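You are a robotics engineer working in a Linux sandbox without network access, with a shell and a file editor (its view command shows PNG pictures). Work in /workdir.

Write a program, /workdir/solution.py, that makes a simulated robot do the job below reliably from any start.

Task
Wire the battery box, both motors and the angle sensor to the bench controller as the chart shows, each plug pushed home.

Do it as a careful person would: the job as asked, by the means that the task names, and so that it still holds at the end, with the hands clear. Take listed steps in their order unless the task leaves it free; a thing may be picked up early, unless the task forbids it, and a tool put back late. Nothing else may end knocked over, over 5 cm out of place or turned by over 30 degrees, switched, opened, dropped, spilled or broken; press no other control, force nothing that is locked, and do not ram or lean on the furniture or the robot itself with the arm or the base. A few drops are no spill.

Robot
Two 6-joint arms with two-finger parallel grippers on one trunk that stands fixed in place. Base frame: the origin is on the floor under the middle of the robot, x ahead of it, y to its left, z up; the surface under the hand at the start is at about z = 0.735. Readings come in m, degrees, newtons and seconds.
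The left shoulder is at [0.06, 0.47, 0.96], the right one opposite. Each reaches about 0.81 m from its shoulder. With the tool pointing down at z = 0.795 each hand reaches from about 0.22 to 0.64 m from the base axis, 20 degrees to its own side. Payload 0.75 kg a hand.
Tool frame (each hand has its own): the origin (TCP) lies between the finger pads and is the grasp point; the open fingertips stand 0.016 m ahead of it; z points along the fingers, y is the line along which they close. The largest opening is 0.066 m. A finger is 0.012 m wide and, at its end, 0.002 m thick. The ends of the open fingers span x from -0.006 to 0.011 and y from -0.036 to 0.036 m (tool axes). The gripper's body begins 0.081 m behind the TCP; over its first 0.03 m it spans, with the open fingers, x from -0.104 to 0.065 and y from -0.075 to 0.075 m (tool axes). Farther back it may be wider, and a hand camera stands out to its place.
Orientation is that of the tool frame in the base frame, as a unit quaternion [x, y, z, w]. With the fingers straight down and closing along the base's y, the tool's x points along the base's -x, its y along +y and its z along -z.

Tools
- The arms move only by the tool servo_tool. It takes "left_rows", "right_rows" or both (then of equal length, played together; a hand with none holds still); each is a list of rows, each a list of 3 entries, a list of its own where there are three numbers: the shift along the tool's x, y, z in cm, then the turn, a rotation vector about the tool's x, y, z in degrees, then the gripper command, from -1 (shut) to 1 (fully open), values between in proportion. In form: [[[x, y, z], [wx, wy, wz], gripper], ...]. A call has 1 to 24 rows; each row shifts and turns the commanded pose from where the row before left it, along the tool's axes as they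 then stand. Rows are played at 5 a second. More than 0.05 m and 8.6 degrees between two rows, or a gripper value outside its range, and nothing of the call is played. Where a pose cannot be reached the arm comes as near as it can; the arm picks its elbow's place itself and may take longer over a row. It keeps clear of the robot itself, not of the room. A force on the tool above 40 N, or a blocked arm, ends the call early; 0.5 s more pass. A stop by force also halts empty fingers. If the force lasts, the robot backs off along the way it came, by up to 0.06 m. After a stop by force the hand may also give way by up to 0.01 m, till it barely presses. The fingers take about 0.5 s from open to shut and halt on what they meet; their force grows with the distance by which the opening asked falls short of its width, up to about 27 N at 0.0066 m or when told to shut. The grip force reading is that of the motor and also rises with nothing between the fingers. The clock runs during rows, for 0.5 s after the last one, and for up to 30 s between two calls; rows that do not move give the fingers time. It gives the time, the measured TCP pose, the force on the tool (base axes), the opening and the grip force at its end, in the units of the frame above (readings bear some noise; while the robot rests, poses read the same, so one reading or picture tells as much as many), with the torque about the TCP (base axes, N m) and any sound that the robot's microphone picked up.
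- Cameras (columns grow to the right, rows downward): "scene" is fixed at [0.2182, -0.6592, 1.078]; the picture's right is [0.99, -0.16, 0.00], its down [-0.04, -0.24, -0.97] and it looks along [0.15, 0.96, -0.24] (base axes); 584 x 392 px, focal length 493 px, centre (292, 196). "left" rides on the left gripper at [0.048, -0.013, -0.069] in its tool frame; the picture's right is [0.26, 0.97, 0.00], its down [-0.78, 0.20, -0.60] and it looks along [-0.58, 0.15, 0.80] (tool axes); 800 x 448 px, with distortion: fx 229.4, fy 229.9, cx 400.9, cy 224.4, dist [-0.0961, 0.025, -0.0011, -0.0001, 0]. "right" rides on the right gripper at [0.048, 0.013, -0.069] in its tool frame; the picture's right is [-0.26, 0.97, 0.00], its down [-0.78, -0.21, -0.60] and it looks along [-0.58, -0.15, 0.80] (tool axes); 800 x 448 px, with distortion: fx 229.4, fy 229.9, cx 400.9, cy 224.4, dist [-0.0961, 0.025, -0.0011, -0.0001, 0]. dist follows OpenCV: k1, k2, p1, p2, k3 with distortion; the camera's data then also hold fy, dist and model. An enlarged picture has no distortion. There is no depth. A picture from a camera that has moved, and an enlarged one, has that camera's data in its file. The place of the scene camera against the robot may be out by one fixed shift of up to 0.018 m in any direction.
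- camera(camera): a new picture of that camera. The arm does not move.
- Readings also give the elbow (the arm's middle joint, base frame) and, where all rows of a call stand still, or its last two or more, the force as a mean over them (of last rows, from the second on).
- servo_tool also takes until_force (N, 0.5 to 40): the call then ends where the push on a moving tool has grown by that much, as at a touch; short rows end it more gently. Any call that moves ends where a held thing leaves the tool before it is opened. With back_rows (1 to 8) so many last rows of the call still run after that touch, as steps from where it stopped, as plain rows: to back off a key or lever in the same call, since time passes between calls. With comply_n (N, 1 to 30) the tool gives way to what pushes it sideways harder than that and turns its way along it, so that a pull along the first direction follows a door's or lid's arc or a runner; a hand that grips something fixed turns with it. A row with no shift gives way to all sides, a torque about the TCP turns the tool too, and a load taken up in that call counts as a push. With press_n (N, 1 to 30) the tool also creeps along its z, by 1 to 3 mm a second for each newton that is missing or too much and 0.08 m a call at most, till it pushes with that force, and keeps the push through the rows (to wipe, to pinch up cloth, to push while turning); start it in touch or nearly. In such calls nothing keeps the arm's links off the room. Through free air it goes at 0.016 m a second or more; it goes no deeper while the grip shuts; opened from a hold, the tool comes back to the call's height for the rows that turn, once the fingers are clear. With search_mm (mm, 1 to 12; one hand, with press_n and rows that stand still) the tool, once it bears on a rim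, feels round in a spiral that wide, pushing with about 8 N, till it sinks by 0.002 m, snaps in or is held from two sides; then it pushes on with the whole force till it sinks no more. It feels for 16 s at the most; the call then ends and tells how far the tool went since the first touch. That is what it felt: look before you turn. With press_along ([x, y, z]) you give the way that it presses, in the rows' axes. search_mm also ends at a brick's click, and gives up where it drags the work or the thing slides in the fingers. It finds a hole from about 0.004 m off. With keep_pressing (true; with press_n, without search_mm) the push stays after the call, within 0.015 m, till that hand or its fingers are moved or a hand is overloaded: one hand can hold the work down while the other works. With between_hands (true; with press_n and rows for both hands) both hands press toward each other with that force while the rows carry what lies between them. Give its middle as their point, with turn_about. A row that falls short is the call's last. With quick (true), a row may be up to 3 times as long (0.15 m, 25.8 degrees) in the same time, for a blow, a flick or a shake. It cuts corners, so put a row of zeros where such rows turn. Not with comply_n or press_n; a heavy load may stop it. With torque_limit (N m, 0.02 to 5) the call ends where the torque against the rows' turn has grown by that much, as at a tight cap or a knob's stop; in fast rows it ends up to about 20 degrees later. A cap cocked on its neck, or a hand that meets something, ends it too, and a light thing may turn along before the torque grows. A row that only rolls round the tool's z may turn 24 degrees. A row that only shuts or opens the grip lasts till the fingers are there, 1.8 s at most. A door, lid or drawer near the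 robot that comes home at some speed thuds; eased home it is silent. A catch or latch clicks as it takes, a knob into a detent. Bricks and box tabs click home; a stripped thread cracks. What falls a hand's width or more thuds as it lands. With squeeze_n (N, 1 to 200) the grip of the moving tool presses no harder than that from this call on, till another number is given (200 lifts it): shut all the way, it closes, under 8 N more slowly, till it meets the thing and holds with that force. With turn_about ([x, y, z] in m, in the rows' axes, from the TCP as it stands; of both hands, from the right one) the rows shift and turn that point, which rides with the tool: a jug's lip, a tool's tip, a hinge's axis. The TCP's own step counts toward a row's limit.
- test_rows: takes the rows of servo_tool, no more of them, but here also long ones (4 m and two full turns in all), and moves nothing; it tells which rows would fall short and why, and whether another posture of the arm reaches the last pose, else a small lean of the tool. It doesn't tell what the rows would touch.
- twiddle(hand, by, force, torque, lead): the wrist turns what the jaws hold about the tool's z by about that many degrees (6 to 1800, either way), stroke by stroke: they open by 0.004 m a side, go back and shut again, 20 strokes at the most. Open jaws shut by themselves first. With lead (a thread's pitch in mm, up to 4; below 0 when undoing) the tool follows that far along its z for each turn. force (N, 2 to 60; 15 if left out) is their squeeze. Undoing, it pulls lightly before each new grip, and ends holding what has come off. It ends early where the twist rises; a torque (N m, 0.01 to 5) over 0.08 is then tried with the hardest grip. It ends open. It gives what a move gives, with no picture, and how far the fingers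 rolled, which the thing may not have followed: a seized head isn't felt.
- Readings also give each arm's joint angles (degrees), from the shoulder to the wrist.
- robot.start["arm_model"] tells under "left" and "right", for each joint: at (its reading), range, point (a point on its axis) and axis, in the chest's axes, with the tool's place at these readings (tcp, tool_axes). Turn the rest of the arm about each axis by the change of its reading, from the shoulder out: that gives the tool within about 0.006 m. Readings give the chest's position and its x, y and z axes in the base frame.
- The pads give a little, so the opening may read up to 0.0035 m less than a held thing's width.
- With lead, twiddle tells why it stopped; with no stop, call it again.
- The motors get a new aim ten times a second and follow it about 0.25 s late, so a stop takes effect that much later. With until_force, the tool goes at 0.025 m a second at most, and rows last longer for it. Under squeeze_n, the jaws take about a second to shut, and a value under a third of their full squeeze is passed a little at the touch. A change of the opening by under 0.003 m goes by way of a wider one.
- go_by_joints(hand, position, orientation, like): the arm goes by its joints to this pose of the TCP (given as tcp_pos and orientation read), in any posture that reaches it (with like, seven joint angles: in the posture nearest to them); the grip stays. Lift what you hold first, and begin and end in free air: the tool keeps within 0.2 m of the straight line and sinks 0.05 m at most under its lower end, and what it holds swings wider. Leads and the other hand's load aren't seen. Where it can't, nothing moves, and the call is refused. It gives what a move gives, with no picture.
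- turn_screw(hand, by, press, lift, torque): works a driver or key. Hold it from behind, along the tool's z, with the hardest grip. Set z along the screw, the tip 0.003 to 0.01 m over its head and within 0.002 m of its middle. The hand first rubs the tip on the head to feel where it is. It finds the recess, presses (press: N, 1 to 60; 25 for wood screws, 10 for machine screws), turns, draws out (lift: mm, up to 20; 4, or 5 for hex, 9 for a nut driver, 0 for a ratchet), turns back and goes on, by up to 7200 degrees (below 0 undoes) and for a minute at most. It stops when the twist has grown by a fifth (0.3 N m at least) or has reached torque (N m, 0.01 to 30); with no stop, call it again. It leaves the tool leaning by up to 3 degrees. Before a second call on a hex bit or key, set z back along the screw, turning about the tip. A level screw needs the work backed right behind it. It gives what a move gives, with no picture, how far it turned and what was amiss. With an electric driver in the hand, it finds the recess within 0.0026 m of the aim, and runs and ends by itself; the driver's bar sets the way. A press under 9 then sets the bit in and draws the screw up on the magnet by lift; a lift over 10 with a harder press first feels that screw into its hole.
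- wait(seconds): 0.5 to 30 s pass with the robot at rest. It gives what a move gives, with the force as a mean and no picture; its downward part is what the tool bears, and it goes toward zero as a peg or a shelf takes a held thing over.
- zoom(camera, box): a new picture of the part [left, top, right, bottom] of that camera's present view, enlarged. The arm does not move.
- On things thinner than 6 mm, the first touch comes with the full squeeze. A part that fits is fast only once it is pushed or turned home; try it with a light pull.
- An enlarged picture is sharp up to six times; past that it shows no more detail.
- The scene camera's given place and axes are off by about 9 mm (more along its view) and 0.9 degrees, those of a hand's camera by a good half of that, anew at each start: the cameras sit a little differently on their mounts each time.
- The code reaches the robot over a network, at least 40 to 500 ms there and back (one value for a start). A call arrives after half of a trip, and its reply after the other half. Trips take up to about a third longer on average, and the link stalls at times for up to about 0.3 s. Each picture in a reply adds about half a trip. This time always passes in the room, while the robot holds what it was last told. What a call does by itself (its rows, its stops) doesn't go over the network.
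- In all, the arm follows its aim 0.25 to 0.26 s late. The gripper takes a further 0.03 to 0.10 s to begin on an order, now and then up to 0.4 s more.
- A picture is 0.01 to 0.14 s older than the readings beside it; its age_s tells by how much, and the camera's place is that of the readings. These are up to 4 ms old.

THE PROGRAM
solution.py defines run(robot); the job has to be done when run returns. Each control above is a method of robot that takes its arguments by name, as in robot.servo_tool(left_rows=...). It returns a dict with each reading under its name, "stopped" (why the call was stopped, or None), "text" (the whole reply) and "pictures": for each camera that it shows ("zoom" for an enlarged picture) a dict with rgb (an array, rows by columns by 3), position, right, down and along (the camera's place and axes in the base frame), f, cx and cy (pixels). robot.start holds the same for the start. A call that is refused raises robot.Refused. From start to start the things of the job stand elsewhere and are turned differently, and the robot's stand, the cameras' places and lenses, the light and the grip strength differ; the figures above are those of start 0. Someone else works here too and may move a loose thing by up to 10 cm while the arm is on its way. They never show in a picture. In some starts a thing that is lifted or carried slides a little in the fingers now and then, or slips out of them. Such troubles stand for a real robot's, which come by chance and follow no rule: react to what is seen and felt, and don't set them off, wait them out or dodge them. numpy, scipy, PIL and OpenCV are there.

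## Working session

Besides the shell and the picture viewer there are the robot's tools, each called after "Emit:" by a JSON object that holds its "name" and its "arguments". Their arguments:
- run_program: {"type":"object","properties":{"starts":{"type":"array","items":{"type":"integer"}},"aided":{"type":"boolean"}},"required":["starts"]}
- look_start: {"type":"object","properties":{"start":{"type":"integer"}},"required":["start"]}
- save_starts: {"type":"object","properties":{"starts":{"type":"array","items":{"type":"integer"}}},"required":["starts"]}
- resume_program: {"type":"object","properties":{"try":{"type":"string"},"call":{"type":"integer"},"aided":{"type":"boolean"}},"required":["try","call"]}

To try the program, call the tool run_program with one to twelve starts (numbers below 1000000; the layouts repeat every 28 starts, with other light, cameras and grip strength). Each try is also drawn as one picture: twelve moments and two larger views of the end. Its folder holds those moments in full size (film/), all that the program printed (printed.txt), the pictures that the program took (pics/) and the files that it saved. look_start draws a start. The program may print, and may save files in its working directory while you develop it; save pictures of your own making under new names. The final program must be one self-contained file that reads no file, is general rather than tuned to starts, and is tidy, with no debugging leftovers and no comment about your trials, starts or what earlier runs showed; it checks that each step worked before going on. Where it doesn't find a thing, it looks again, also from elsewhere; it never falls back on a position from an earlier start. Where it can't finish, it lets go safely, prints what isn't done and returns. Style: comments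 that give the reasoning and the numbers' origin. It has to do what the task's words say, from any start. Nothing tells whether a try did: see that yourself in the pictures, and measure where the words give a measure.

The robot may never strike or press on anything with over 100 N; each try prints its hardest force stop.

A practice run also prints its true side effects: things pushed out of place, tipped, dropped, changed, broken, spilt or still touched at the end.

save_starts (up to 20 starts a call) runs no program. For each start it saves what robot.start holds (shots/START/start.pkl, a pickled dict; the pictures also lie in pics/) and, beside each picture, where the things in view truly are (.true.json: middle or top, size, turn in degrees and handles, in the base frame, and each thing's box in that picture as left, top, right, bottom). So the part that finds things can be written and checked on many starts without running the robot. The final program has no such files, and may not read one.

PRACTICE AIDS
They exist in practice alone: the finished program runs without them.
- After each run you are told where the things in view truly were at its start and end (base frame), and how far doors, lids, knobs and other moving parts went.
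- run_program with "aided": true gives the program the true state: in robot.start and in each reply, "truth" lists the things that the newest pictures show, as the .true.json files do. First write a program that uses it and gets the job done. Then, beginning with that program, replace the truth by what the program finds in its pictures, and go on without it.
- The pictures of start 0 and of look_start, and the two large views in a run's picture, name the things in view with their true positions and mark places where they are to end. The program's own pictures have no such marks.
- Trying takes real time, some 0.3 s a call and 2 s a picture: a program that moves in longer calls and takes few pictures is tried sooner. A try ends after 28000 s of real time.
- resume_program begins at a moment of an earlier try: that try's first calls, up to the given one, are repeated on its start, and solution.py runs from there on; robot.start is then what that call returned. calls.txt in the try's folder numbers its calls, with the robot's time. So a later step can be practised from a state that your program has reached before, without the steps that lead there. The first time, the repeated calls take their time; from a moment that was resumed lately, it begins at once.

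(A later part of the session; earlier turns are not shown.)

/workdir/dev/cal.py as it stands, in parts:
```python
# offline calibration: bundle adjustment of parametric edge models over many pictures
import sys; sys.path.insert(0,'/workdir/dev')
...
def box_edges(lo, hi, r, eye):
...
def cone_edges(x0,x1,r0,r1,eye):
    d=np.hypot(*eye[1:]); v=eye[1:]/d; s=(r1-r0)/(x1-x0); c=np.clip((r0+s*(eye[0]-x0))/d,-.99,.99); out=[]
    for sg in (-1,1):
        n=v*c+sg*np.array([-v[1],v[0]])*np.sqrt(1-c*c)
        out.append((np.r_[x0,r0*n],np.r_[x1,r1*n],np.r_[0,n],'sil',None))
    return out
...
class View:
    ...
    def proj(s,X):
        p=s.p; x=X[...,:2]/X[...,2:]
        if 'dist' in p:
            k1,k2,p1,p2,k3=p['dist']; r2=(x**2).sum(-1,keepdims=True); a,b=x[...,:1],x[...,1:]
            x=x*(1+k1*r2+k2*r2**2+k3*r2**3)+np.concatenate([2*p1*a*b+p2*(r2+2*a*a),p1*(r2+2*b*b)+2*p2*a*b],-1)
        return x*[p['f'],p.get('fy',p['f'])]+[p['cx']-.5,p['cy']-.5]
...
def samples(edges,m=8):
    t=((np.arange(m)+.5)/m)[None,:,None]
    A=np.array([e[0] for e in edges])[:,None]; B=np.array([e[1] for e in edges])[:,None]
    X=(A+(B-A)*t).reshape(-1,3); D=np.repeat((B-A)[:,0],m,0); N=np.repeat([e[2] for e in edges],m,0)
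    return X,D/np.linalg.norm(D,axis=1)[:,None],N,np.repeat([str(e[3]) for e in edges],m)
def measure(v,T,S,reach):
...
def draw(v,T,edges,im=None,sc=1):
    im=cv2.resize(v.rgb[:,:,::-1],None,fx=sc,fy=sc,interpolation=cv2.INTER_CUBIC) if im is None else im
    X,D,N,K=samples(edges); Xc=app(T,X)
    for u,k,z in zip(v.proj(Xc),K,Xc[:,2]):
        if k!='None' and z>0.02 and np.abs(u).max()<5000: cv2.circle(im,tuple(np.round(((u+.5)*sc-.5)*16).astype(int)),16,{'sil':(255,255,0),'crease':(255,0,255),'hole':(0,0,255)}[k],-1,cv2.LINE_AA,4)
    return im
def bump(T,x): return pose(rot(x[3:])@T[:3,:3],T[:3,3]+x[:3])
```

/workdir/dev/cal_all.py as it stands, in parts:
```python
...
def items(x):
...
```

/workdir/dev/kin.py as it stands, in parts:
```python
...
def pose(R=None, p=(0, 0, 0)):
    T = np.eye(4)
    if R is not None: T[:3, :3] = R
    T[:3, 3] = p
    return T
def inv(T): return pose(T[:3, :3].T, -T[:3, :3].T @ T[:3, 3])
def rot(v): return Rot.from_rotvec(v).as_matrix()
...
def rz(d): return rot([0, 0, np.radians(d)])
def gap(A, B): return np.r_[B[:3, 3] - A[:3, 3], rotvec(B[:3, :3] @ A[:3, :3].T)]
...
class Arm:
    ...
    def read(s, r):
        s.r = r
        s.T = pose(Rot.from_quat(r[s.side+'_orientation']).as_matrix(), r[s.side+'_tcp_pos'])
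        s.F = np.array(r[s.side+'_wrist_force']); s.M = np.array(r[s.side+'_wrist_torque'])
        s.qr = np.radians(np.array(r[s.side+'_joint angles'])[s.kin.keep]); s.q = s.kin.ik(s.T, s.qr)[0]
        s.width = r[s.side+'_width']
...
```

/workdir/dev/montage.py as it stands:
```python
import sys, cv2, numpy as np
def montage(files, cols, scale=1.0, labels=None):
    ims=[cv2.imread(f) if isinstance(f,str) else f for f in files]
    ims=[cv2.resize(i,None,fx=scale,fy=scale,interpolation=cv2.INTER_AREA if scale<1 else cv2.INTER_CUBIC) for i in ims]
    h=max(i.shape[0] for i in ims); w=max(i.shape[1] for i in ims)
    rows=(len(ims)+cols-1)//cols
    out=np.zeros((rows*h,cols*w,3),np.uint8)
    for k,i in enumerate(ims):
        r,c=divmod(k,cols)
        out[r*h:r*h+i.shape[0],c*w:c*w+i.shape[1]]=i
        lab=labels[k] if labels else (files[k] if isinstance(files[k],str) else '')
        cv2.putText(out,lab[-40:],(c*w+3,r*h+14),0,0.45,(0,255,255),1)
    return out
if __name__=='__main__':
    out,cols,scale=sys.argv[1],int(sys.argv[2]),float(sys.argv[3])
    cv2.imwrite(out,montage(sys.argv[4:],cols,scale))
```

View /workdir/view/m.png

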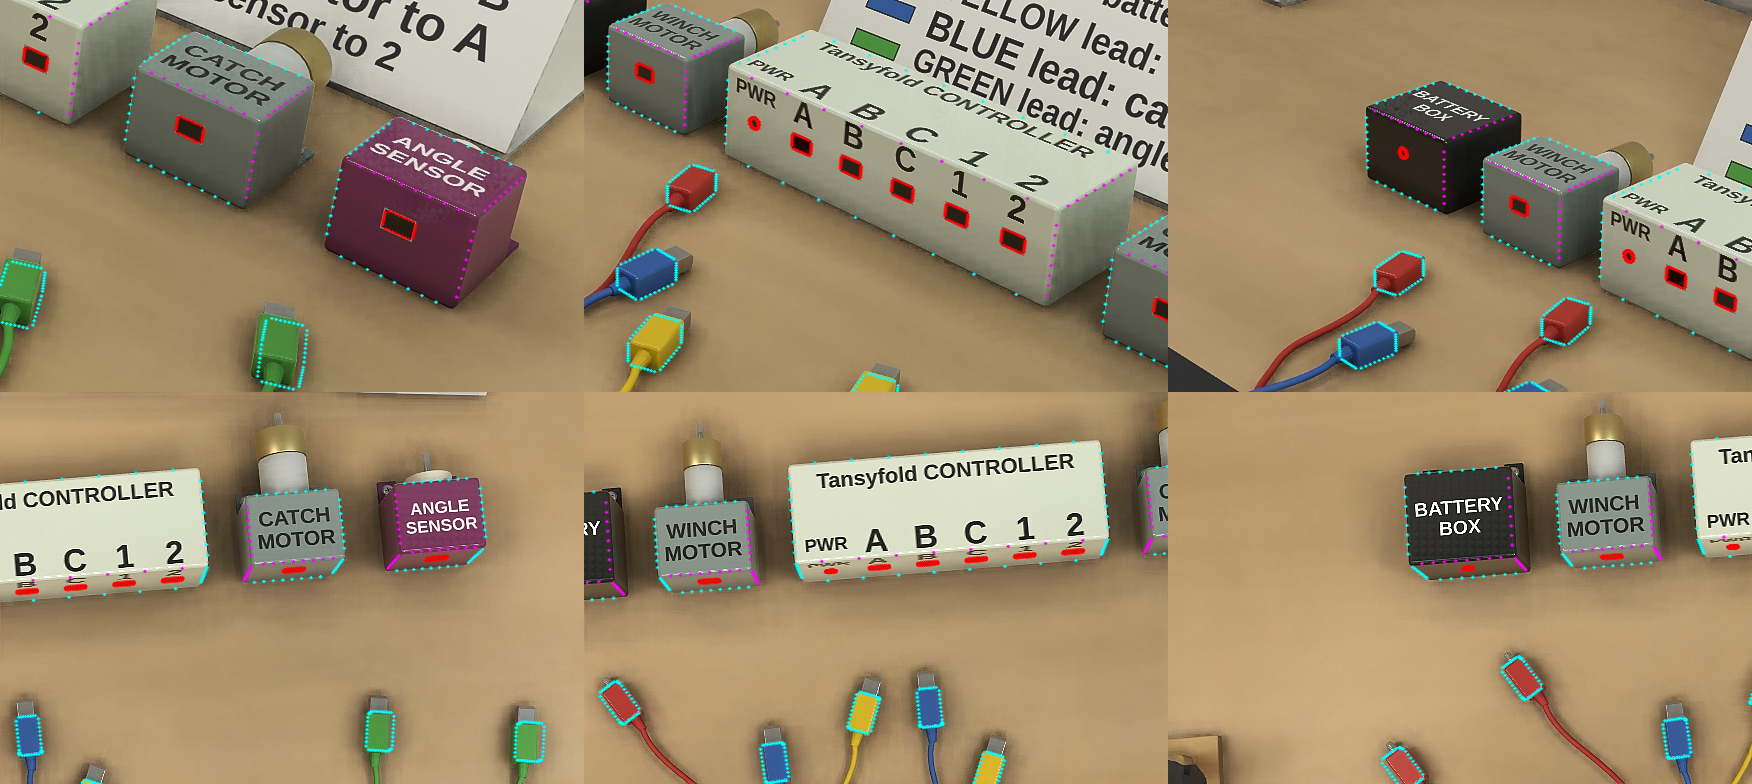

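```bash
cd /workdir/dev; cat > t1.py <<'EOF'
from cal import *
from montage import montage
np.set_printoptions(precision=1)
for s in (3,18):
    d=pickle.load(open(f'/workdir/runs/006_start{s}/log.pkl','rb'))
    for p in d['pics'][:2]: M=inv(p['T'])@View(p).T; print(s,p['side'],M[:3,3]*1000,np.round(M[:3,:3].T*100,1).tolist())
A=pickle.load(open('/workdir/runs/006_start3/log.pkl','rb'))['pics']
def tri(p,uv,y):
    M=inv(p['T'])@View(p).T; r=M[:3,:3]@[(uv[0]-p['cx'])/p['f'],(uv[1]-p['cy'])/p['f'],1]
    return (M[:3,3]+r*(y-M[1,3])/r[1])*1000
for uv,y in (((159,122),-.033),((155,205),-.033),((25,448),-.033),((697,255),.033),((660,316),.033),((690,448),.033)): print(tri(A[0],uv,y))
for uv,y in (((690,100),.033),((691,182),.033),((800,370),.033),((166,231),-.033),((198,293),-.033),((171,448),-.033)): print(tri(A[1],uv,y))
P=pickle.load(open('/workdir/runs/005_start0/log.pkl','rb'))['pics']
ims=[]
for i in (13,15):
    p=P[i]; K=np.array([[p['f'],0,p['cx']],[0,p['fy'],p['cy']],[0,0,1]]); K2=np.array([[400,0,400],[0,400,150],[0,0,1.]])
    mx,my=cv2.initUndistortRectifyMap(K,np.array(p['dist']),None,K2,(800,600),cv2.CV_32FC1)
    ims.append((255*(cv2.remap(p['rgb'][:,:,::-1],mx,my,cv2.INTER_CUBIC)/255.)**0.55).astype(np.uint8))
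cv2.imwrite('/workdir/view/m.png',montage(ims,2))
EOF
python3 t1.py
```

```text
3 left [ 47.6 -12.7 -70.3] [[25.4, 96.7, -0.0], [-77.7, 20.4, -59.6], [-57.6, 15.2, 80.3]]
3 right [ 47.3  12.2 -68.9] [[-25.7, 96.7, 0.1], [-77.5, -20.5, -59.8], [-57.8, -15.4, 80.1]]
18 left [ 47.4 -12.8 -70.8] [[25.6, 96.7, 0.0], [-77.6, 20.6, -59.6], [-57.7, 15.2, 80.3]]
18 right [ 48.   11.8 -69.4] [[-25.6, 96.7, 0.2], [-77.7, -20.5, -59.5], [-57.4, -15.4, 80.4]]
[  5.8 -33.   17.1]
[ -6.6 -33.   18. ]
[ -8.3 -33.  -24.7]
[11.5 33.   4. ]
[ 2.  33.   4.2]
[ -2.3  33.  -14.4]
[13.9 33.   2.8]
[ 4.3 33.   3.4]
[  1.4  33.  -24.3]
[  5.6 -33.   19.6]
[ -5.1 -33.   19.4]
[-10.8 -33.   -6.1]
```

View /workdir/view/m.png

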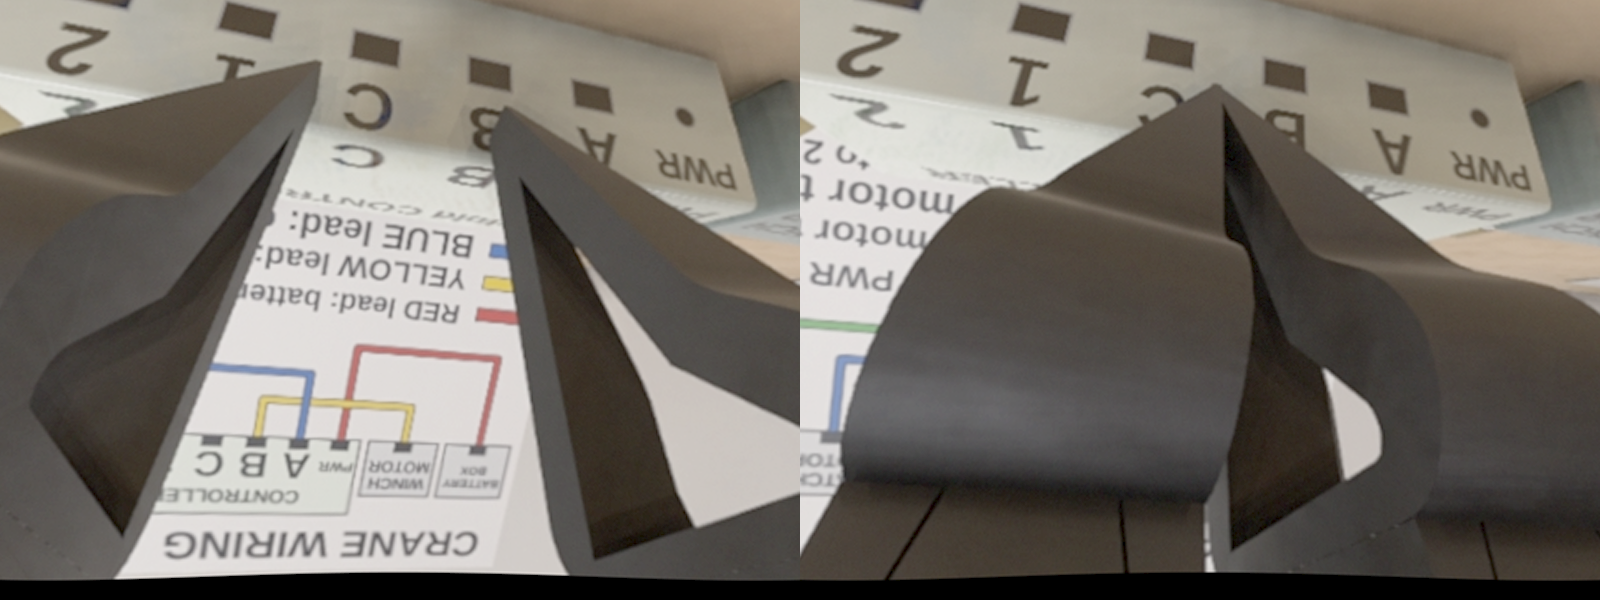

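```bash
cd /workdir/dev; cat > vis.py <<'EOF'
from kin import *
import cv2
from scipy.ndimage import gaussian_filter1d
MM = 0.001
def apply(T, X): return np.asarray(X) @ T[:3, :3].T + T[:3, 3]
def unit(v): return v / (np.linalg.norm(v, axis=-1, keepdims=True) + 1e-12)
def nudge(x): return pose(rot(x[3:]), x[:3])
STEP, CREASE, HOLE = 0, 1, 2

class Picture:
    def __init__(self, data, mount=None):
        self.rgb = cv2.GaussianBlur(data['rgb'].astype(np.float32), (0, 0), 0.8)
        self.h, self.w = self.rgb.shape[:2]
        self.f = np.array([data['f'], data.get('fy', data['f'])])
        self.centre = np.array([data['cx'], data['cy']]) - 0.5
        self.dist = data.get('dist')
        axes = Rot.from_matrix(np.c_[data['right'], data['down'], data['along']]).as_matrix()
        self.given = pose(axes, data['position'])
        self.mount = self.given if mount is None else mount
        self.hidden = np.zeros((self.h, self.w), np.uint8)
    def project(self, X):
        C = apply(inv(self.mount), X)
        x = C[..., :2] / np.maximum(C[..., 2:], 0.005)
        if self.dist is not None:
            k1, k2, p1, p2, k3 = self.dist
            r2 = np.minimum((x ** 2).sum(-1, keepdims=True), 6.0)
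            x = x * (1 + k1 * r2 + k2 * r2 ** 2 + k3 * r2 ** 3 + 2 * (x @ [p2, p1])[..., None]) + r2 * [p2, p1]
        return x * self.f + self.centre
    def sees(self, uv, margin=4):
        u, v = np.moveaxis(np.round(uv).astype(int), -1, 0)
        inside = (u >= margin) & (u < self.w - margin) & (v >= margin) & (v < self.h - margin)
        return inside & (self.hidden[np.clip(v, 0, self.h - 1), np.clip(u, 0, self.w - 1)] == 0)

def lookup(image, uv):
    uv = np.asarray(uv, np.float32)
    return cv2.remap(image, uv[..., 0], uv[..., 1], cv2.INTER_LINEAR, borderMode=cv2.BORDER_REPLICATE)

def segment(a, b, out, kind, spacing):
    a, b = np.asarray(a, float), np.asarray(b, float)
    n = max(1, int(round(np.linalg.norm(b - a) / spacing)))
    X = a + (b - a) * ((np.arange(n) + 0.5) / n)[:, None]
    return np.c_[X, np.tile(np.r_[unit(b - a), out, kind], (n, 1))]

def box_outline(lo, hi, radius, eye, spacing, creases=False):
    parts = []
    for k in range(3):
        ij = [(k + 1) % 3, (k + 2) % 3]
        for s in np.array([(-1, -1), (-1, 1), (1, -1), (1, 1)]):
            corner = np.where(s > 0, np.take(hi, ij), np.take(lo, ij))
            facing = (eye[ij] - corner) * s > 0
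            if not facing.any() or (facing.all() and not creases):
                continue
            axis = corner - s * radius
            n = s / 2 ** 0.5
            if not facing.all():
                v = eye[ij] - axis
                sine, v = radius / np.hypot(*v), unit(v)
                w = np.array([-v[1], v[0]])
                n = v * sine + w * np.sign(w @ s) * np.sqrt(1 - sine ** 2)
            a, b, out = np.zeros((3, 3))
            a[ij] = b[ij] = axis + radius * n
            out[ij] = n
            a[k], b[k] = lo[k] + radius + MM / 2, hi[k] - radius - MM / 2
            parts.append(segment(a, b, out, CREASE if facing.all() else STEP, spacing))
    return np.vstack(parts)

def in_picture(pic, T, E):
    X = apply(T, E[:, :3])
    uv = pic.project(X)
    t = unit(pic.project(X + 1e-4 * E[:, 3:6] @ T[:3, :3].T) - uv)
    n = np.c_[t[:, 1], -t[:, 0]]
    outward = ((pic.project(X + 1e-4 * E[:, 6:9] @ T[:3, :3].T) - uv) * n).sum(1)
    return uv, n * np.where(outward < 0, -1, 1)[:, None]

def find_edges(pic, uv, n, kind, reach, mask):
    d = np.arange(-reach - 3, reach + 3.01, 0.25)
    P = uv[:, None] + n[:, None] * d[:, None]
    slope = 4 * gaussian_filter1d(lookup(pic.rgb, P), 2, axis=1, order=1)
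    s = np.where((kind == HOLE)[:, None], np.maximum(slope.mean(2), 0), np.sqrt((slope ** 2).mean(2)))
    if mask is not None:
        m = lookup(mask, P)
        s = s * (np.roll(m, 12, 1) - np.roll(m, -12, 1) > 0.5)
    peak = (s >= np.roll(s, 1, 1)) & (s > np.roll(s, -1, 1)) & (np.abs(d) <= reach) & (s > 1.2)
    value = peak * np.sqrt(s) * np.exp(-0.5 * (d / (0.6 * reach)) ** 2) * pic.sees(P)
    best = value.argmax(1)
    return d[best], value.max(1) > 0

def solve(pic, E, target, n, weight, T, guess, sigma, tolerance):
    x = gap(np.eye(4), T @ inv(guess))
    X = apply(guess, E[:, :3])
    def residual(x): return ((pic.project(apply(nudge(x), X)) - target) * n).sum(1)
    for _ in range(5):
        r = residual(x)
        J = np.array([(residual(x + 1e-6 * e) - r) / 1e-6 for e in np.eye(6)]).T
        w = weight / (1 + (r / tolerance) ** 2)
        H = (J.T * w) @ J + np.diag(sigma ** -2.0)
        x = x - np.linalg.solve(H, (J.T * w) @ r + x / sigma ** 2)
    return nudge(x) @ guess, H

class Fit: pass
def refine(pic, outline, T, guess, sigma, mask=None, reaches=(10, 6, 3, 2)):
    fit = Fit(); fit.T, fit.share, fit.count, fit.score = T, 0.0, 0, -1e9
    for reach in reaches:
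        E = outline(apply(inv(T), pic.mount[:3, 3]))
        uv, n = in_picture(pic, T, E)
        seen = pic.sees(uv)
        if seen.sum() < 8: return fit
        E, uv, n = E[seen], uv[seen], n[seen]
        d, found = find_edges(pic, uv, n, E[:, 9], reach, mask)
        target = uv + n * d[:, None]
        weight = found * np.where(E[:, 9] == CREASE, 0.1, 1.0) / reach
        T, H = solve(pic, E, target, n, weight, T, guess, sigma, reach / 3)
    miss = np.abs(((pic.project(apply(T, E[:, :3])) - target) * n).sum(1))
    good = found & (miss < 1.2)
    fit.T, fit.count, fit.share, fit.H = T, good.sum(), good.mean(), H
    fit.score = good.sum() - 0.3 * len(good) - 0.5 * ((gap(np.eye(4), T @ inv(guess)) / sigma) ** 2).sum()
    fit.E, fit.target, fit.n, fit.good = E, target, n, good
    return fit

def locate(pic, outline, guess, sigma, mask=None, tries=24, keep=4):
    shrink = 4
    small = cv2.resize(pic.rgb if mask is None else 100 * mask, None, fx=1 / shrink, fy=1 / shrink, interpolation=cv2.INTER_AREA)
    gx, gy = (np.atleast_3d(cv2.Sobel(small, cv2.CV_32F, dx, 1 - dx) / 8) for dx in (1, 0))
    free = cv2.resize(cv2.dilate(pic.hidden, np.ones((9, 9))), small.shape[1::-1], interpolation=cv2.INTER_NEAREST) == 0
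    field = np.dstack([(gx * gx - gy * gy).mean(2), (2 * gx * gy).mean(2)]) * (free / ((gx * gx + gy * gy).mean(2) + 9))[..., None]
    field = cv2.GaussianBlur(field.astype(np.float32), (0, 0), 1.0)
    E = outline(apply(inv(guess), pic.mount[:3, 3]))
    rng = np.random.default_rng(0)
    poses = [guess] + [nudge(sigma * rng.normal(size=6)) @ guess for _ in range(tries)]
    uv0 = in_picture(pic, guess, E)[0]
    near = (np.abs(uv0 - [pic.w / 2, pic.h / 2]) < [pic.w * 0.6, pic.h * 0.7]).all(1)
    if near.sum() < 8: return refine(pic, outline, guess, guess, sigma, mask)
    E, uv0 = E[near], uv0[near]
    views = [in_picture(pic, T, E) for T in poses]
    shifts = np.array([np.median(uv - uv0, 0) for uv, n in views])
    span = int(min(2.5 * shifts.std(0).max(), 250) / shrink) + 2
    padded = np.pad(field, ((2 * span,) * 2, (2 * span,) * 2, (0, 0)))
    found = []
    for T, (uv, n), shift in zip(poses, views, shifts):
        cell = np.round((uv - shift + 0.5) / shrink - 0.5).astype(int) + span
        score = np.zeros((2 * span + 1,) * 2, np.float32)
        for (u, v), (a, b) in zip(cell, n):
            if 0 <= u < field.shape[1] + 2 * span and 0 <= v < field.shape[0] + 2 * span:
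                score += padded[v:v + 2 * span + 1, u:u + 2 * span + 1] @ np.float32([a * a - b * b, 2 * a * b])
        v, u = np.unravel_index(score.argmax(), score.shape)
        found.append((score.max(), T, uv - shift + shrink * (np.array([u, v]) - span), n))
    fits = []
    for _, T, target, n in sorted(found, key=lambda c: -c[0])[:keep]:
        T = solve(pic, E, target, n, np.full(len(E), 0.05), T, guess, sigma, 1000)[0]
        fits.append(refine(pic, outline, T, guess, sigma, mask))
    best = max(fits, key=lambda f: f.score)
    return max([best, refine(pic, outline, best.T, guess, sigma, mask, (6, 3, 2))], key=lambda f: f.score)

def show(pic, fit, im=None, gamma=1.0):
    if im is None:
        im = (255 * (np.clip(pic.rgb[:, :, ::-1], 0, 255) / 255) ** gamma).astype(np.uint8).copy()
        cv2.drawContours(im, cv2.findContours(pic.hidden, cv2.RETR_LIST, cv2.CHAIN_APPROX_SIMPLE)[0], -1, (0, 160, 255), 1)
    if hasattr(fit, 'E'):
        for u, g in zip(pic.project(apply(fit.T, fit.E[:, :3])), fit.good):
            cv2.circle(im, tuple(np.round(u * 16).astype(int)), 20, (255, 255, 0) if g else (255, 0, 255), -1, cv2.LINE_AA, 4)
    return im
EOF
cat > cal_fing.py <<'EOF'
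from vis import *
from montage import montage
from scipy.optimize import least_squares
G=dict(zt=16,xa=-6,xb=6,dy=0,t=2,ka=0,kb=0.2,ko=0.3,ki=0); keys=list(G)
def fingers(g,width,eye):
    parts=[]
    for s in (-1,1):
        def P(near,outer,h): return np.array([g['xb']+g['kb']*h if near else g['xa']-g['ka']*h, s*(width*500+g['dy']+(g['t']+g['ko']*h if outer else g['ki']*h)), g['zt']-h])*MM
        def seg(a,b,o,n): parts.append(segment(a,b,o,HOLE,np.linalg.norm(a-b)/n))
        seg(P(1,1,1),P(1,1,22),[1,s,0],12); seg(P(0,0,1),P(0,0,30),[-1,-s,0],12)
        a,b=P(0,0,0),P(1,0,0); seg(a+(b-a)*.1,a+(b-a)*.9,[0,-s,1],10)
        a,b=P(1,0,0),P(1,1,0); seg(a+(b-a)*.3,a+(b-a)*.7,[1,0,1],2)
    return np.vstack(parts)
data=[]
for s in (3,18):
    for p in pickle.load(open(f'/workdir/runs/006_start{s}/log.pkl','rb'))['pics']:
        if p['side']!='scene' and p['f']>500: data.append((p,(s,p['side'])))
P=pickle.load(open('/workdir/runs/005_start0/log.pkl','rb'))['pics']
for i in (1,4,7,12,13,17,20,25,26): data.append((P[i],(0,P[i]['side'])))
for s in range(1,28,2):
    d=pickle.load(open(f'/workdir/shots/{s}/start.pkl','rb'))
    for side in ('left','right'):
        data.append((dict(d['pictures'][side],T=pose(Rot.from_quat(d[side+'_orientation']).as_matrix(),d[side+'_tcp_pos']),width=d[side+'_width']),(s,side)))
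sigma=np.r_[[.003]*3,np.radians([.3]*3)]
pics=[]
for p,k in data:
    pic=Picture(p); pic.mount=inv(p['T'])@pic.given; pics.append(pic)
g=dict(G); groups=sorted(set(k for p,k in data))
for it in range(3):
    fits=[locate(pic,lambda e:fingers(g,p['width'],e),np.eye(4),sigma,tries=8,keep=2) for pic,(p,k) in zip(pics,data)]
    use=[i for i,f in enumerate(fits) if f.count>25]
    obs=[]
    for i in use:
        E=fingers(g,data[i][0]['width'],0); uv,n=in_picture(pics[i],fits[i].T,E); d,ok=find_edges(pics[i],uv,n,E[:,9],[8,4,2][it],None); obs.append((uv+n*d[:,None],n,ok))
    free=['xa','t','ka','kb','ko','ki','dy']
    def res(x):
        gg=dict(g,**dict(zip(free,x))); c=x[len(free):].reshape(-1,6)*sigma; out=[x[len(free):]*0.5,[(gg['xa']+6)*3,gg['dy']*3]]
        cache={}
        for i,(t,n,ok) in zip(use,obs):
            w=round(data[i][0]['width'],3)
            if w not in cache: cache[w]=fingers(gg,w,0)[:,:3]
            out.append(((pics[i].project(apply(nudge(c[groups.index(data[i][1])]),cache[w]))-t)*n).sum(1)[ok])
        return np.concatenate(out)
    c0=np.zeros((len(groups),6))
    for i in use: c0[groups.index(data[i][1])]=gap(np.eye(4),fits[i].T)/sigma
    r=least_squares(res,np.r_[[g[k] for k in free],c0.ravel()],loss='cauchy',f_scale=1,max_nfev=8)
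    g.update(zip(free,r.x)); print(len(use),len(data),np.median(np.abs(r.fun)),{k:round(float(v),3) for k,v in g.items()})
c=r.x[len(free):].reshape(-1,6)*sigma*np.r_[[1000]*3,[57.3]*3]
print(c.mean(0),c.std(0)); print([(k,np.round(a,1).tolist()) for k,a in zip(groups,c) if k[0] in (0,3,18)])
cv2.imwrite('/workdir/view/m.png',montage([show(pics[i],fits[i],gamma=.7) for i in (0,1,len(data)-33,len(data)-1)],2))
EOF
time python3 cal_fing.py
```

```text
47 57 0.3676099656569365 {'zt': 16.0, 'xa': -4.909, 'xb': 6.0, 'dy': 0.033, 't': 1.555, 'ka': 0.235, 'kb': 0.184, 'ko': 0.436, 'ki': 0.074}
54 57 0.29104356605738957 {'zt': 16.0, 'xa': -4.325, 'xb': 6.0, 'dy': 0.093, 't': 1.382, 'ka': 0.323, 'kb': 0.183, 'ko': 0.475, 'ki': 0.088}
54 57 0.23596666929350724 {'zt': 16.0, 'xa': -4.104, 'xb': 6.0, 'dy': 0.098, 't': 1.467, 'ka': 0.341, 'kb': 0.189, 'ko': 0.468, 'ki': 0.09}
[ 1.8096 -0.2711 -0.1051  0.0479 -0.0117 -0.0781] [3.3228 3.4402 4.2503 0.1536 0.0343 0.2199]
[((0, 'left'), [1.4, 2.0, -4.4, 0.1, -0.0, -0.1]), ((0, 'right'), [2.2, 0.7, -8.6, 0.2, -0.0, -0.2]), ((3, 'left'), [4.1, 2.2, -7.8, -0.2, 0.0, 0.3]), ((3, 'right'), [2.7, 3.0, -2.3, 0.2, 0.1, -0.3]), ((18, 'left'), [2.1, -2.4, 4.4, 0.1, -0.0, -0.4]), ((18, 'right'), [-2.7, 2.5, 4.9, -0.1, -0.1, 0.1])]
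real	0m26.419s
user	0m28.797s
sys	0m0.598s
```

View /workdir/view/m.png

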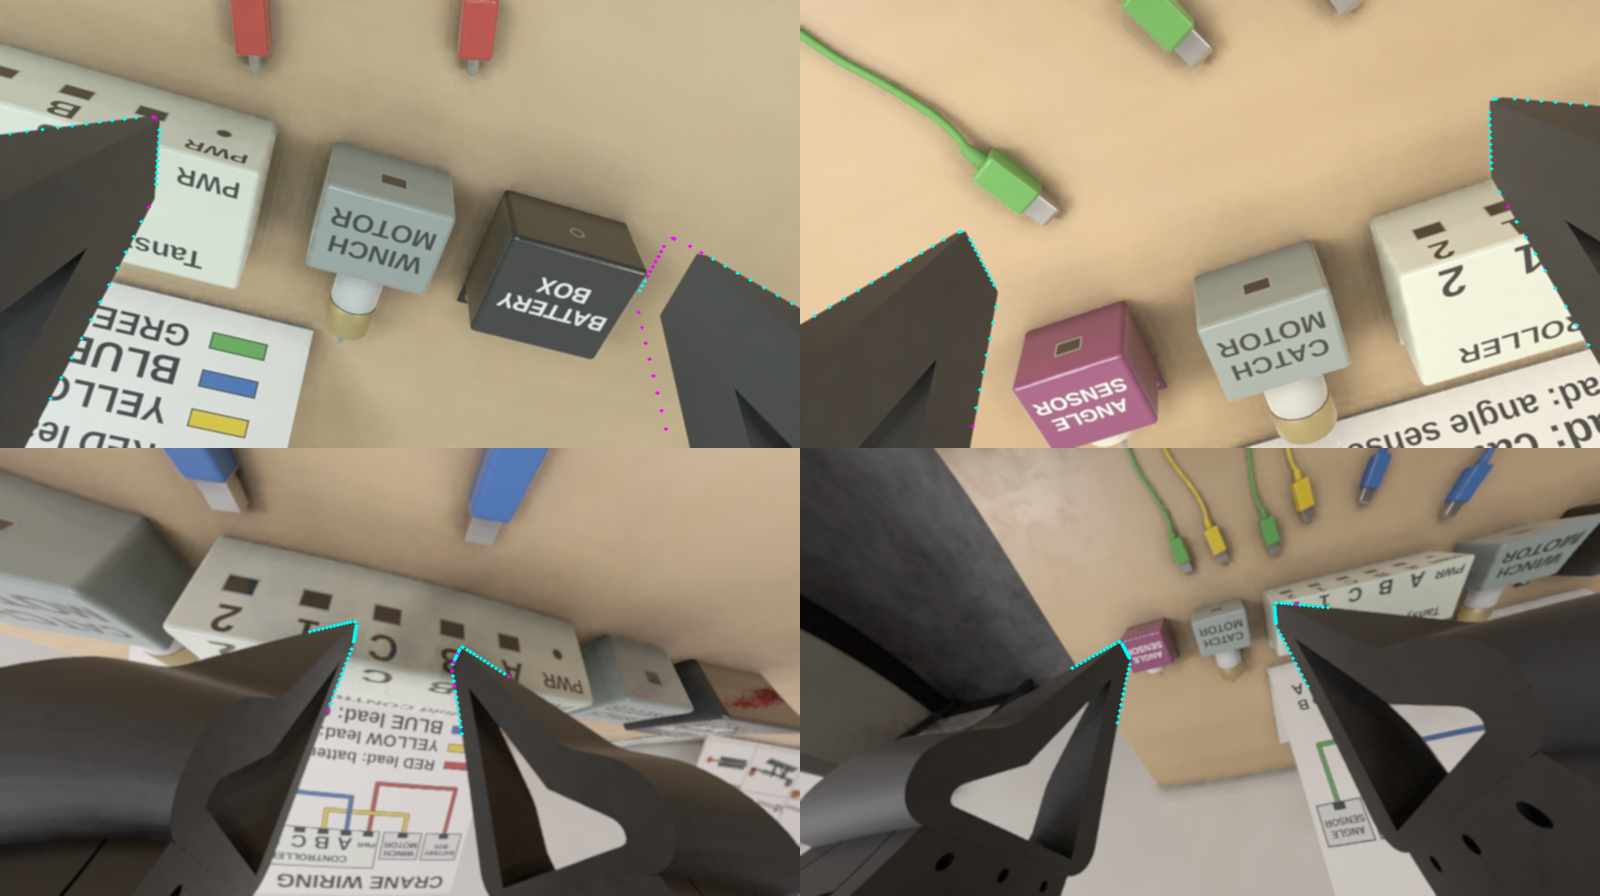

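```bash
cd /workdir/dev; cat > t2.py <<'EOF'
from vis import *
import json
# hue/saturation histogram of everything, over all start pictures
H=np.zeros((100,360)); wood=[]
for s in range(28):
    d=pickle.load(open(f'/workdir/shots/{s}/start.pkl','rb'))
    for c in ('left','right','scene'):
        hsv=cv2.cvtColor(cv2.GaussianBlur(d['pictures'][c]['rgb'].astype(np.float32)/255,(0,0),.8),cv2.COLOR_RGB2HSV).reshape(-1,3)
        hsv=hsv[hsv[:,2]>0.2]
        H+=np.histogram2d(hsv[:,1]*100,(hsv[:,0]+60)%360,bins=(100,360),range=((0,100),(0,360)))[0]
        w=hsv[(hsv[:,0]>15)&(hsv[:,0]<50)&(hsv[:,1]>.25)&(hsv[:,1]<.62)]; wood.append(np.median(w,0))
wood=np.array(wood); print(wood.min(0),np.median(wood,0),wood.max(0))
im=cv2.applyColorMap((np.log1p(H)/np.log1p(H.max())*255).astype(np.uint8),cv2.COLORMAP_TURBO); im=cv2.resize(im,None,fx=4,fy=4,interpolation=cv2.INTER_NEAREST)
for h in range(0,360,20): cv2.putText(im,str((h-60)%360),(h*4,395),0,.4,(255,255,255)); cv2.line(im,(h*4,0),(h*4,400),(90,90,90))
for s in range(0,100,10): cv2.putText(im,str(s),(1410,s*4+4),0,.4,(255,255,255)); cv2.line(im,(0,s*4),(1400,s*4),(90,90,90))
cv2.imwrite('/workdir/view/m.png',im)
EOF
python3 t2.py
```

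```text
[29.5685  0.2799  0.4695] [34.8955  0.3889  0.6691] [43.0354  0.4542  0.8449]
```

View /workdir/view/m.png

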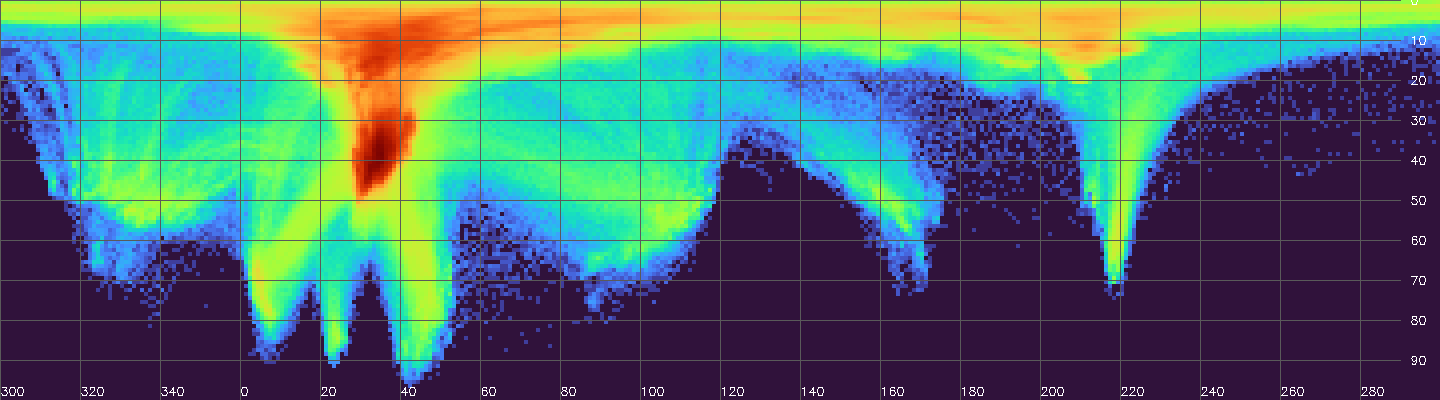

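```bash
cd /workdir/dev; cat >> vis.py <<'EOF'

HUES = dict(red=(5, 13, 0.48), yellow=(46, 11, 0.57), green=(100, 30, 0.33), blue=(220, 16, 0.33), purple=(335, 22, 0.33))
def colour_mask(rgb, colour):
    hue, sat, val = np.moveaxis(cv2.cvtColor(rgb / 255, cv2.COLOR_RGB2HSV), 2, 0)
    mid, half, least = HUES[colour]
    return ((np.abs((hue - mid + 180) % 360 - 180) < half) & (sat > least) & (val > 0.14)).astype(np.float32)
EOF
cat > cal_plug.py <<'EOF'
from vis import *
import cal
from montage import montage
from scipy.optimize import least_squares
G=dict(L=26,W=16,H=14,r=1.5,c0=3.8,c1=2.8,cl=12,nl=12,nw=12,nh=8,ch=1.5,rl=9,rr=2.75); keys=list(G)
def edges(g,eye,red):
    g={k:v/1000 for k,v in g.items()}; f=g['L']/2
    E=[(a,b,n,k if k=='sil' else None,t) for a,b,n,k,t in cal.box_edges([-f,-g['W']/2,-g['H']/2],[f,g['W']/2,g['H']/2],g['r'],eye)]
    E+=cal.cone_edges(-f-g['cl']+.001,-f-.001,g['c1']+(g['c0']-g['c1'])*.001/g['cl'],g['c0']-(g['c0']-g['c1'])*.001/g['cl'],eye)
    if red: E+=cal.cone_edges(f+.001,f+g['rl']-.002,g['rr'],g['rr'],eye)
    else: E+=[(a,b,n,k if k=='sil' and t[0]==0 else None,t) for a,b,n,k,t in cal.box_edges([f,-g['nw']/2,-g['nh']/2],[f+g['nl']-g['ch'],g['nw']/2,g['nh']/2],0.0001,eye)]
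    return E
def body(eye): return box_outline(np.array([-13,-8,-7])*MM,np.array([13,8,7])*MM,1.5*MM,eye,MM)
items=[]
for s in (3,18):
    d=pickle.load(open(f'/workdir/runs/006_start{s}/log.pkl','rb'))
    for p in d['pics'][6:-1]:
        if p['f']<500: continue
        col='red' if p['side']=='left' else 'green'; t=[t for t in d['start']['truth'] if t['name']==col+' plug'][0]
        pic=Picture(p); pic.mount=inv(p['T'])@pic.given
        guess=inv(p['T'])@pose(rz(t['yaw']+90),t['centre'])
        t0=time.time(); f=locate(pic,body,guess,np.r_[[.006]*3,np.radians([3]*3)],colour_mask(pic.rgb,col))
        print(s,col,f.count,round(f.share,2),np.round(gap(p['T']@guess,p['T']@f.T)*np.r_[[1000]*3,[57.3]*3],1),round(time.time()-t0,2))
        items.append((cal.View(p),inv(pic.mount)@f.T,col=='red'))
free=['L','H','r','c0','c1','nw','nh','rr']; g=dict(G); x=np.r_[[g[k] for k in free],np.zeros(6*len(items))]
def state(x):
    gg=dict(g,**dict(zip(free,x)))
    for (v,T,red),c in zip(items,x[len(free):].reshape(-1,6)):
        Tk=cal.bump(T,c*np.r_[[.001]*3,[.02]*3]); yield v,Tk,edges(gg,inv(Tk)[:3,3],red)
for reach in (8,4,2):
    M=[cal.measure(v,T,cal.samples(E),reach) for v,T,E in state(x)]
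    def res(x): return np.concatenate([((v.proj(apply(T,cal.samples(E)[0]))-uv)*n).sum(1)[ok] for (v,T,E),(ok,uv,n) in zip(state(x),M)]+[x[len(free):]*0.3])
    r=least_squares(res,x,loss='cauchy',f_scale=reach/4,max_nfev=6); x=r.x; print(np.median(np.abs(r.fun)),dict(zip(free,np.round(x,2).tolist())))
ims=[]
for v,T,E in state(x):
    im=cal.draw(v,T,E,sc=2); u=(v.proj(T[:3,3])*2).astype(int); red=len(E)==16
    f=x[0]/2000
    for k in range(6,15,2):
        for X in ([f+k*MM,0,0] if red else [f+k*MM,0,.004],[-f-k*MM,0,0]): cv2.circle(im,tuple((v.proj(apply(T,X))*2+.5).astype(int)),2,(0,0,0) if k!=10 else (255,255,255),-1)
    ims.append(np.pad(im,((400,400),(400,400),(0,0)))[u[1]+400-260:u[1]+400+260,u[0]+400-320:u[0]+400+320].copy())
cv2.imwrite('/workdir/view/m.png',montage([ims[i] for i in (0,2,3,4,6,7)],3))
EOF
time python3 cal_plug.py
```

```text
3 red 65 0.74 [-0.8  7.7  4.2  4.6 -0.  -2.1] 0.14
3 red 77 0.88 [ 5.7 15.4  4.9  4.8 -2.9 -0.6] 0.13
3 red 68 0.77 [-0.5 11.1  3.7  1.2  2.7 -0.9] 0.15
3 red 65 0.74 [ 2.5  0.6  1.3  0.6  0.7 -0.5] 0.14
3 green 76 0.86 [-2.  -3.4 -0.6 -4.3 -1.1  7.3] 0.16
3 green 68 0.77 [ 7.3  0.3 -5.  -5.9 -6.   5.9] 0.11
3 green 66 0.75 [-13.1  -2.9  -3.8  -2.1  -0.    7.3] 0.12
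3 green 58 0.66 [15.7 -3.6  3.1 -3.1  0.9  5.8] 0.13
18 red 74 0.84 [ 1.4  1.8 -4.7  2.4 -0.   1.5] 0.12
18 red 72 0.82 [10.3  5.5 -1.8  3.1 -2.6  2.1] 0.1
18 red 64 0.73 [ 4.   6.5 -0.2  0.3 -2.7  0.4] 0.11
18 red 58 0.66 [-1.1 -0.3 -4.7  0.3  1.   3.5] 0.14
18 green 73 0.83 [ 6.4 -1.  -9.1 -1.4 -0.5  0.6] 0.12
18 green 74 0.84 [ 8.7 -4.2 -6.  -1.2  0.2  0.1] 0.13
18 green 70 0.8 [ 9.8  4.2 -8.2  1.2 -4.7 -2.4] 0.14
18 green 66 0.75 [-5.5 -9.4 -6.8  2.5  0.8  0.4] 0.15
0.5570779265942324 {'L': 26.82, 'H': 14.33, 'r': 2.08, 'c0': 4.3, 'c1': 2.69, 'nw': 12.35, 'nh': 7.54, 'rr': 2.64}
0.37126725896382595 {'L': 27.07, 'H': 14.21, 'r': 1.86, 'c0': 4.29, 'c1': 2.62, 'nw': 12.57, 'nh': 7.42, 'rr': 2.7}
0.24997088708296422 {'L': 27.15, 'H': 14.23, 'r': 1.89, 'c0': 4.28, 'c1': 2.61, 'nw': 12.79, 'nh': 7.18, 'rr': 2.7}
real	0m15.904s
user	0m16.644s
sys	0m0.223s
```

View /workdir/view/m.png

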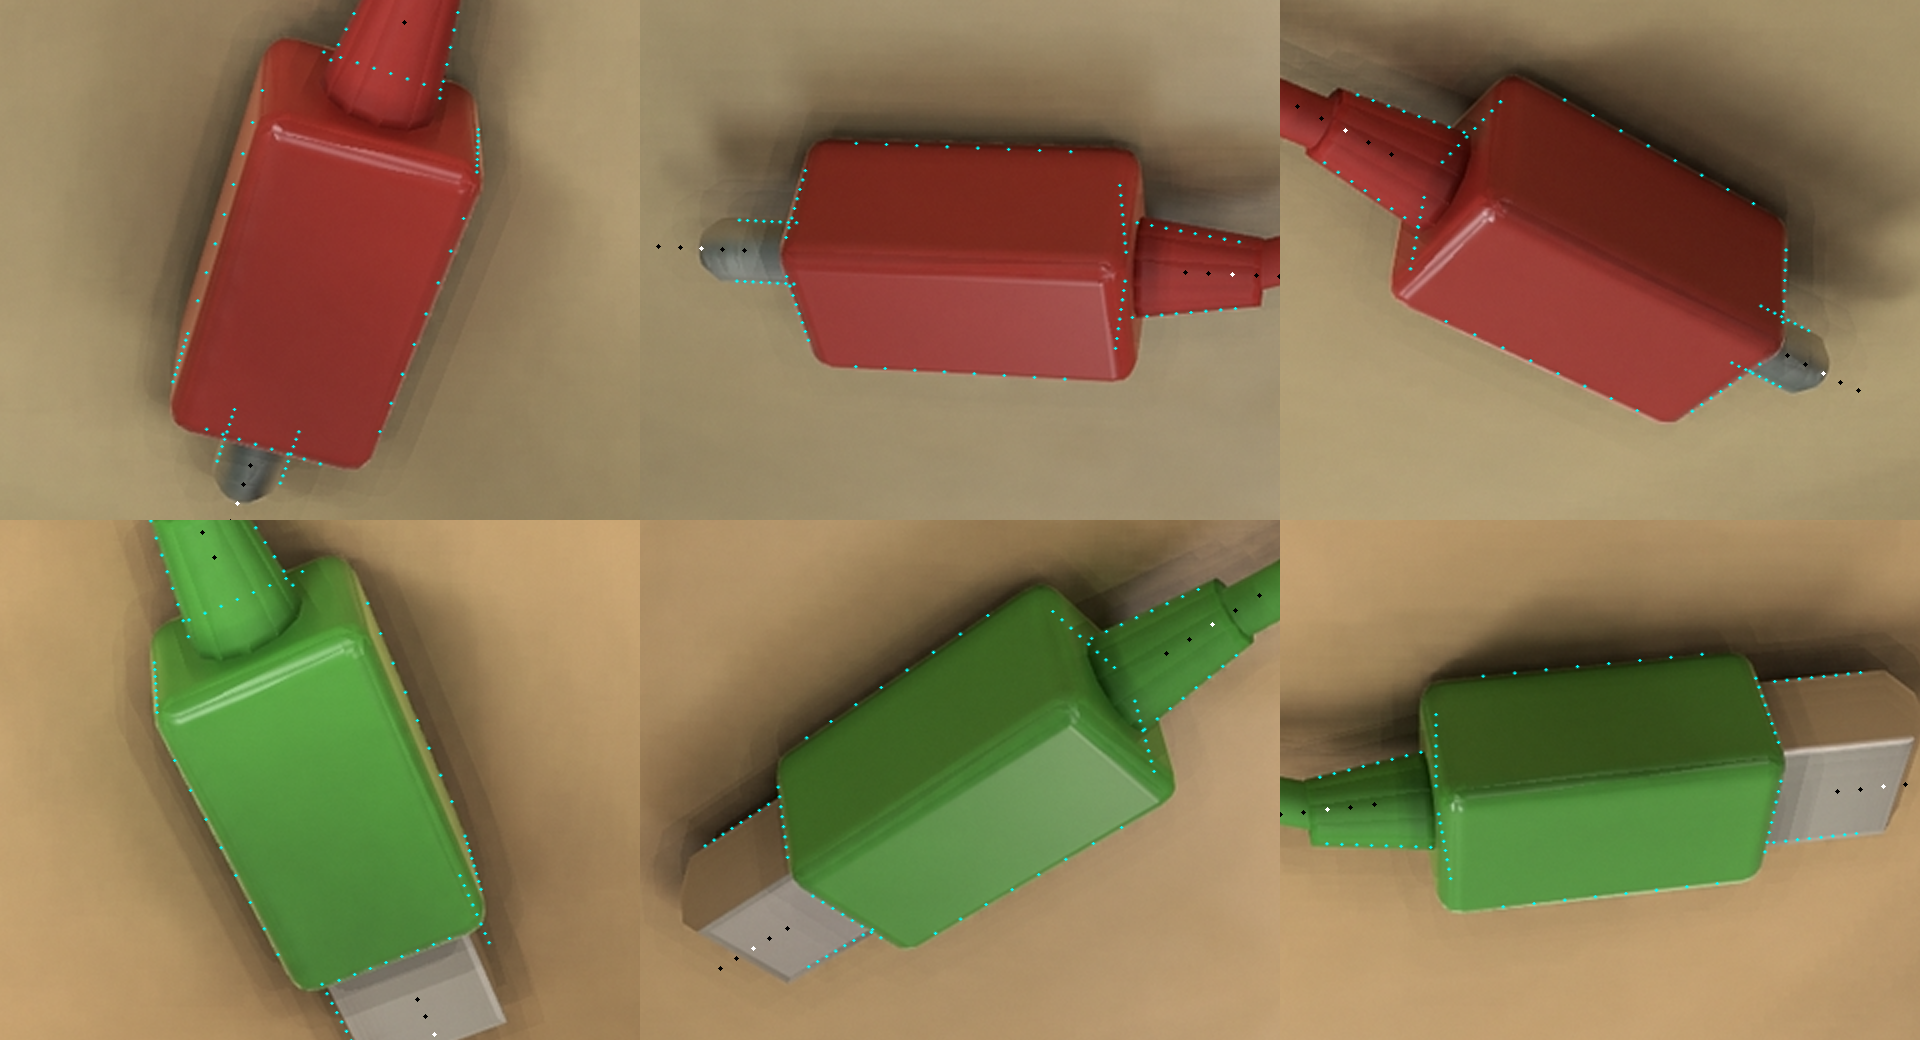

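```bash
cd /workdir/dev; sed -i 's/G=dict(L=26,W=16,H=14,r=1.5,c0=3.8,c1=2.8,cl=12/G=dict(L=29.5,W=16,H=14,r=1.8,c0=4.2,c1=2.8,cl=10/; s/np.array(\[-13,-8,-7\])\*MM,np.array(\[13,8,7\])\*MM,1.5\*MM/np.array([-14.7,-8,-7])*MM,np.array([14.7,8,7])*MM,1.8*MM/' cal_plug.py; python3 cal_plug.py | tail -19 | cut -c1-130
```

```text
3 red 71 0.79 [ 1.   9.5 -0.6  3.4  1.9 -1.7] 0.11
3 red 78 0.87 [ 6.3 15.7  4.5  2.4  1.1  0.8] 0.14
3 red 80 0.89 [-2.  10.6  3.8  3.9  3.2 -1.2] 0.11
3 red 71 0.79 [ 1.2  0.7  1.7 -2.7  3.8 -4.4] 0.12
3 green 76 0.84 [-0.  -3.1 -4.9 -1.8  3.3  6.7] 0.11
3 green 73 0.81 [ 9.4  1.  -6.6 -6.3 -1.3  5.1] 0.1
3 green 75 0.83 [-14.2   0.8  -7.1   0.6   1.1   6.9] 0.12
3 green 78 0.87 [16.1 -5.9  1.7 -5.3  0.3  5.7] 0.11
18 red 79 0.88 [ 2.1  2.8 -8.2 -1.  -0.   1.9] 0.1
18 red 82 0.91 [11.7  6.7 -3.1 -0.4 -0.2  2.4] 0.09
18 red 71 0.79 [ 1.7 11.8 -4.5  2.9 -0.8  0.7] 0.13
18 red 74 0.82 [ 3.3 -1.4 -9.3 -2.9  3.8 -1.8] 0.13
18 green 76 0.84 [  6.6  -1.3 -11.2   0.3   1.3   0.4] 0.1
18 green 80 0.89 [11.5 -4.9 -8.  -0.2  3.6 -0.2] 0.12
18 green 81 0.9 [10.9  4.4 -8.8 -1.9  3.   1.9] 0.1
18 green 59 0.66 [-3.6 -9.1 -6.4  0.6  0.8  0.8] 0.13
0.4717560742399658 {'L': 28.89, 'H': 14.25, 'r': 1.76, 'c0': 4.3, 'c1': 2.92, 'nw': 13.32, 'nh': 6.76, 'rr': 2.7}
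0.3382192846288188 {'L': 28.79, 'H': 14.25, 'r': 1.7, 'c0': 4.3, 'c1': 2.94, 'nw': 13.55, 'nh': 6.47, 'rr': 2.77}
0.216371512280865 {'L': 28.71, 'H': 14.29, 'r': 1.71, 'c0': 4.3, 'c1': 2.94, 'nw': 13.48, 'nh': 6.54, 'rr': 2.76}
```

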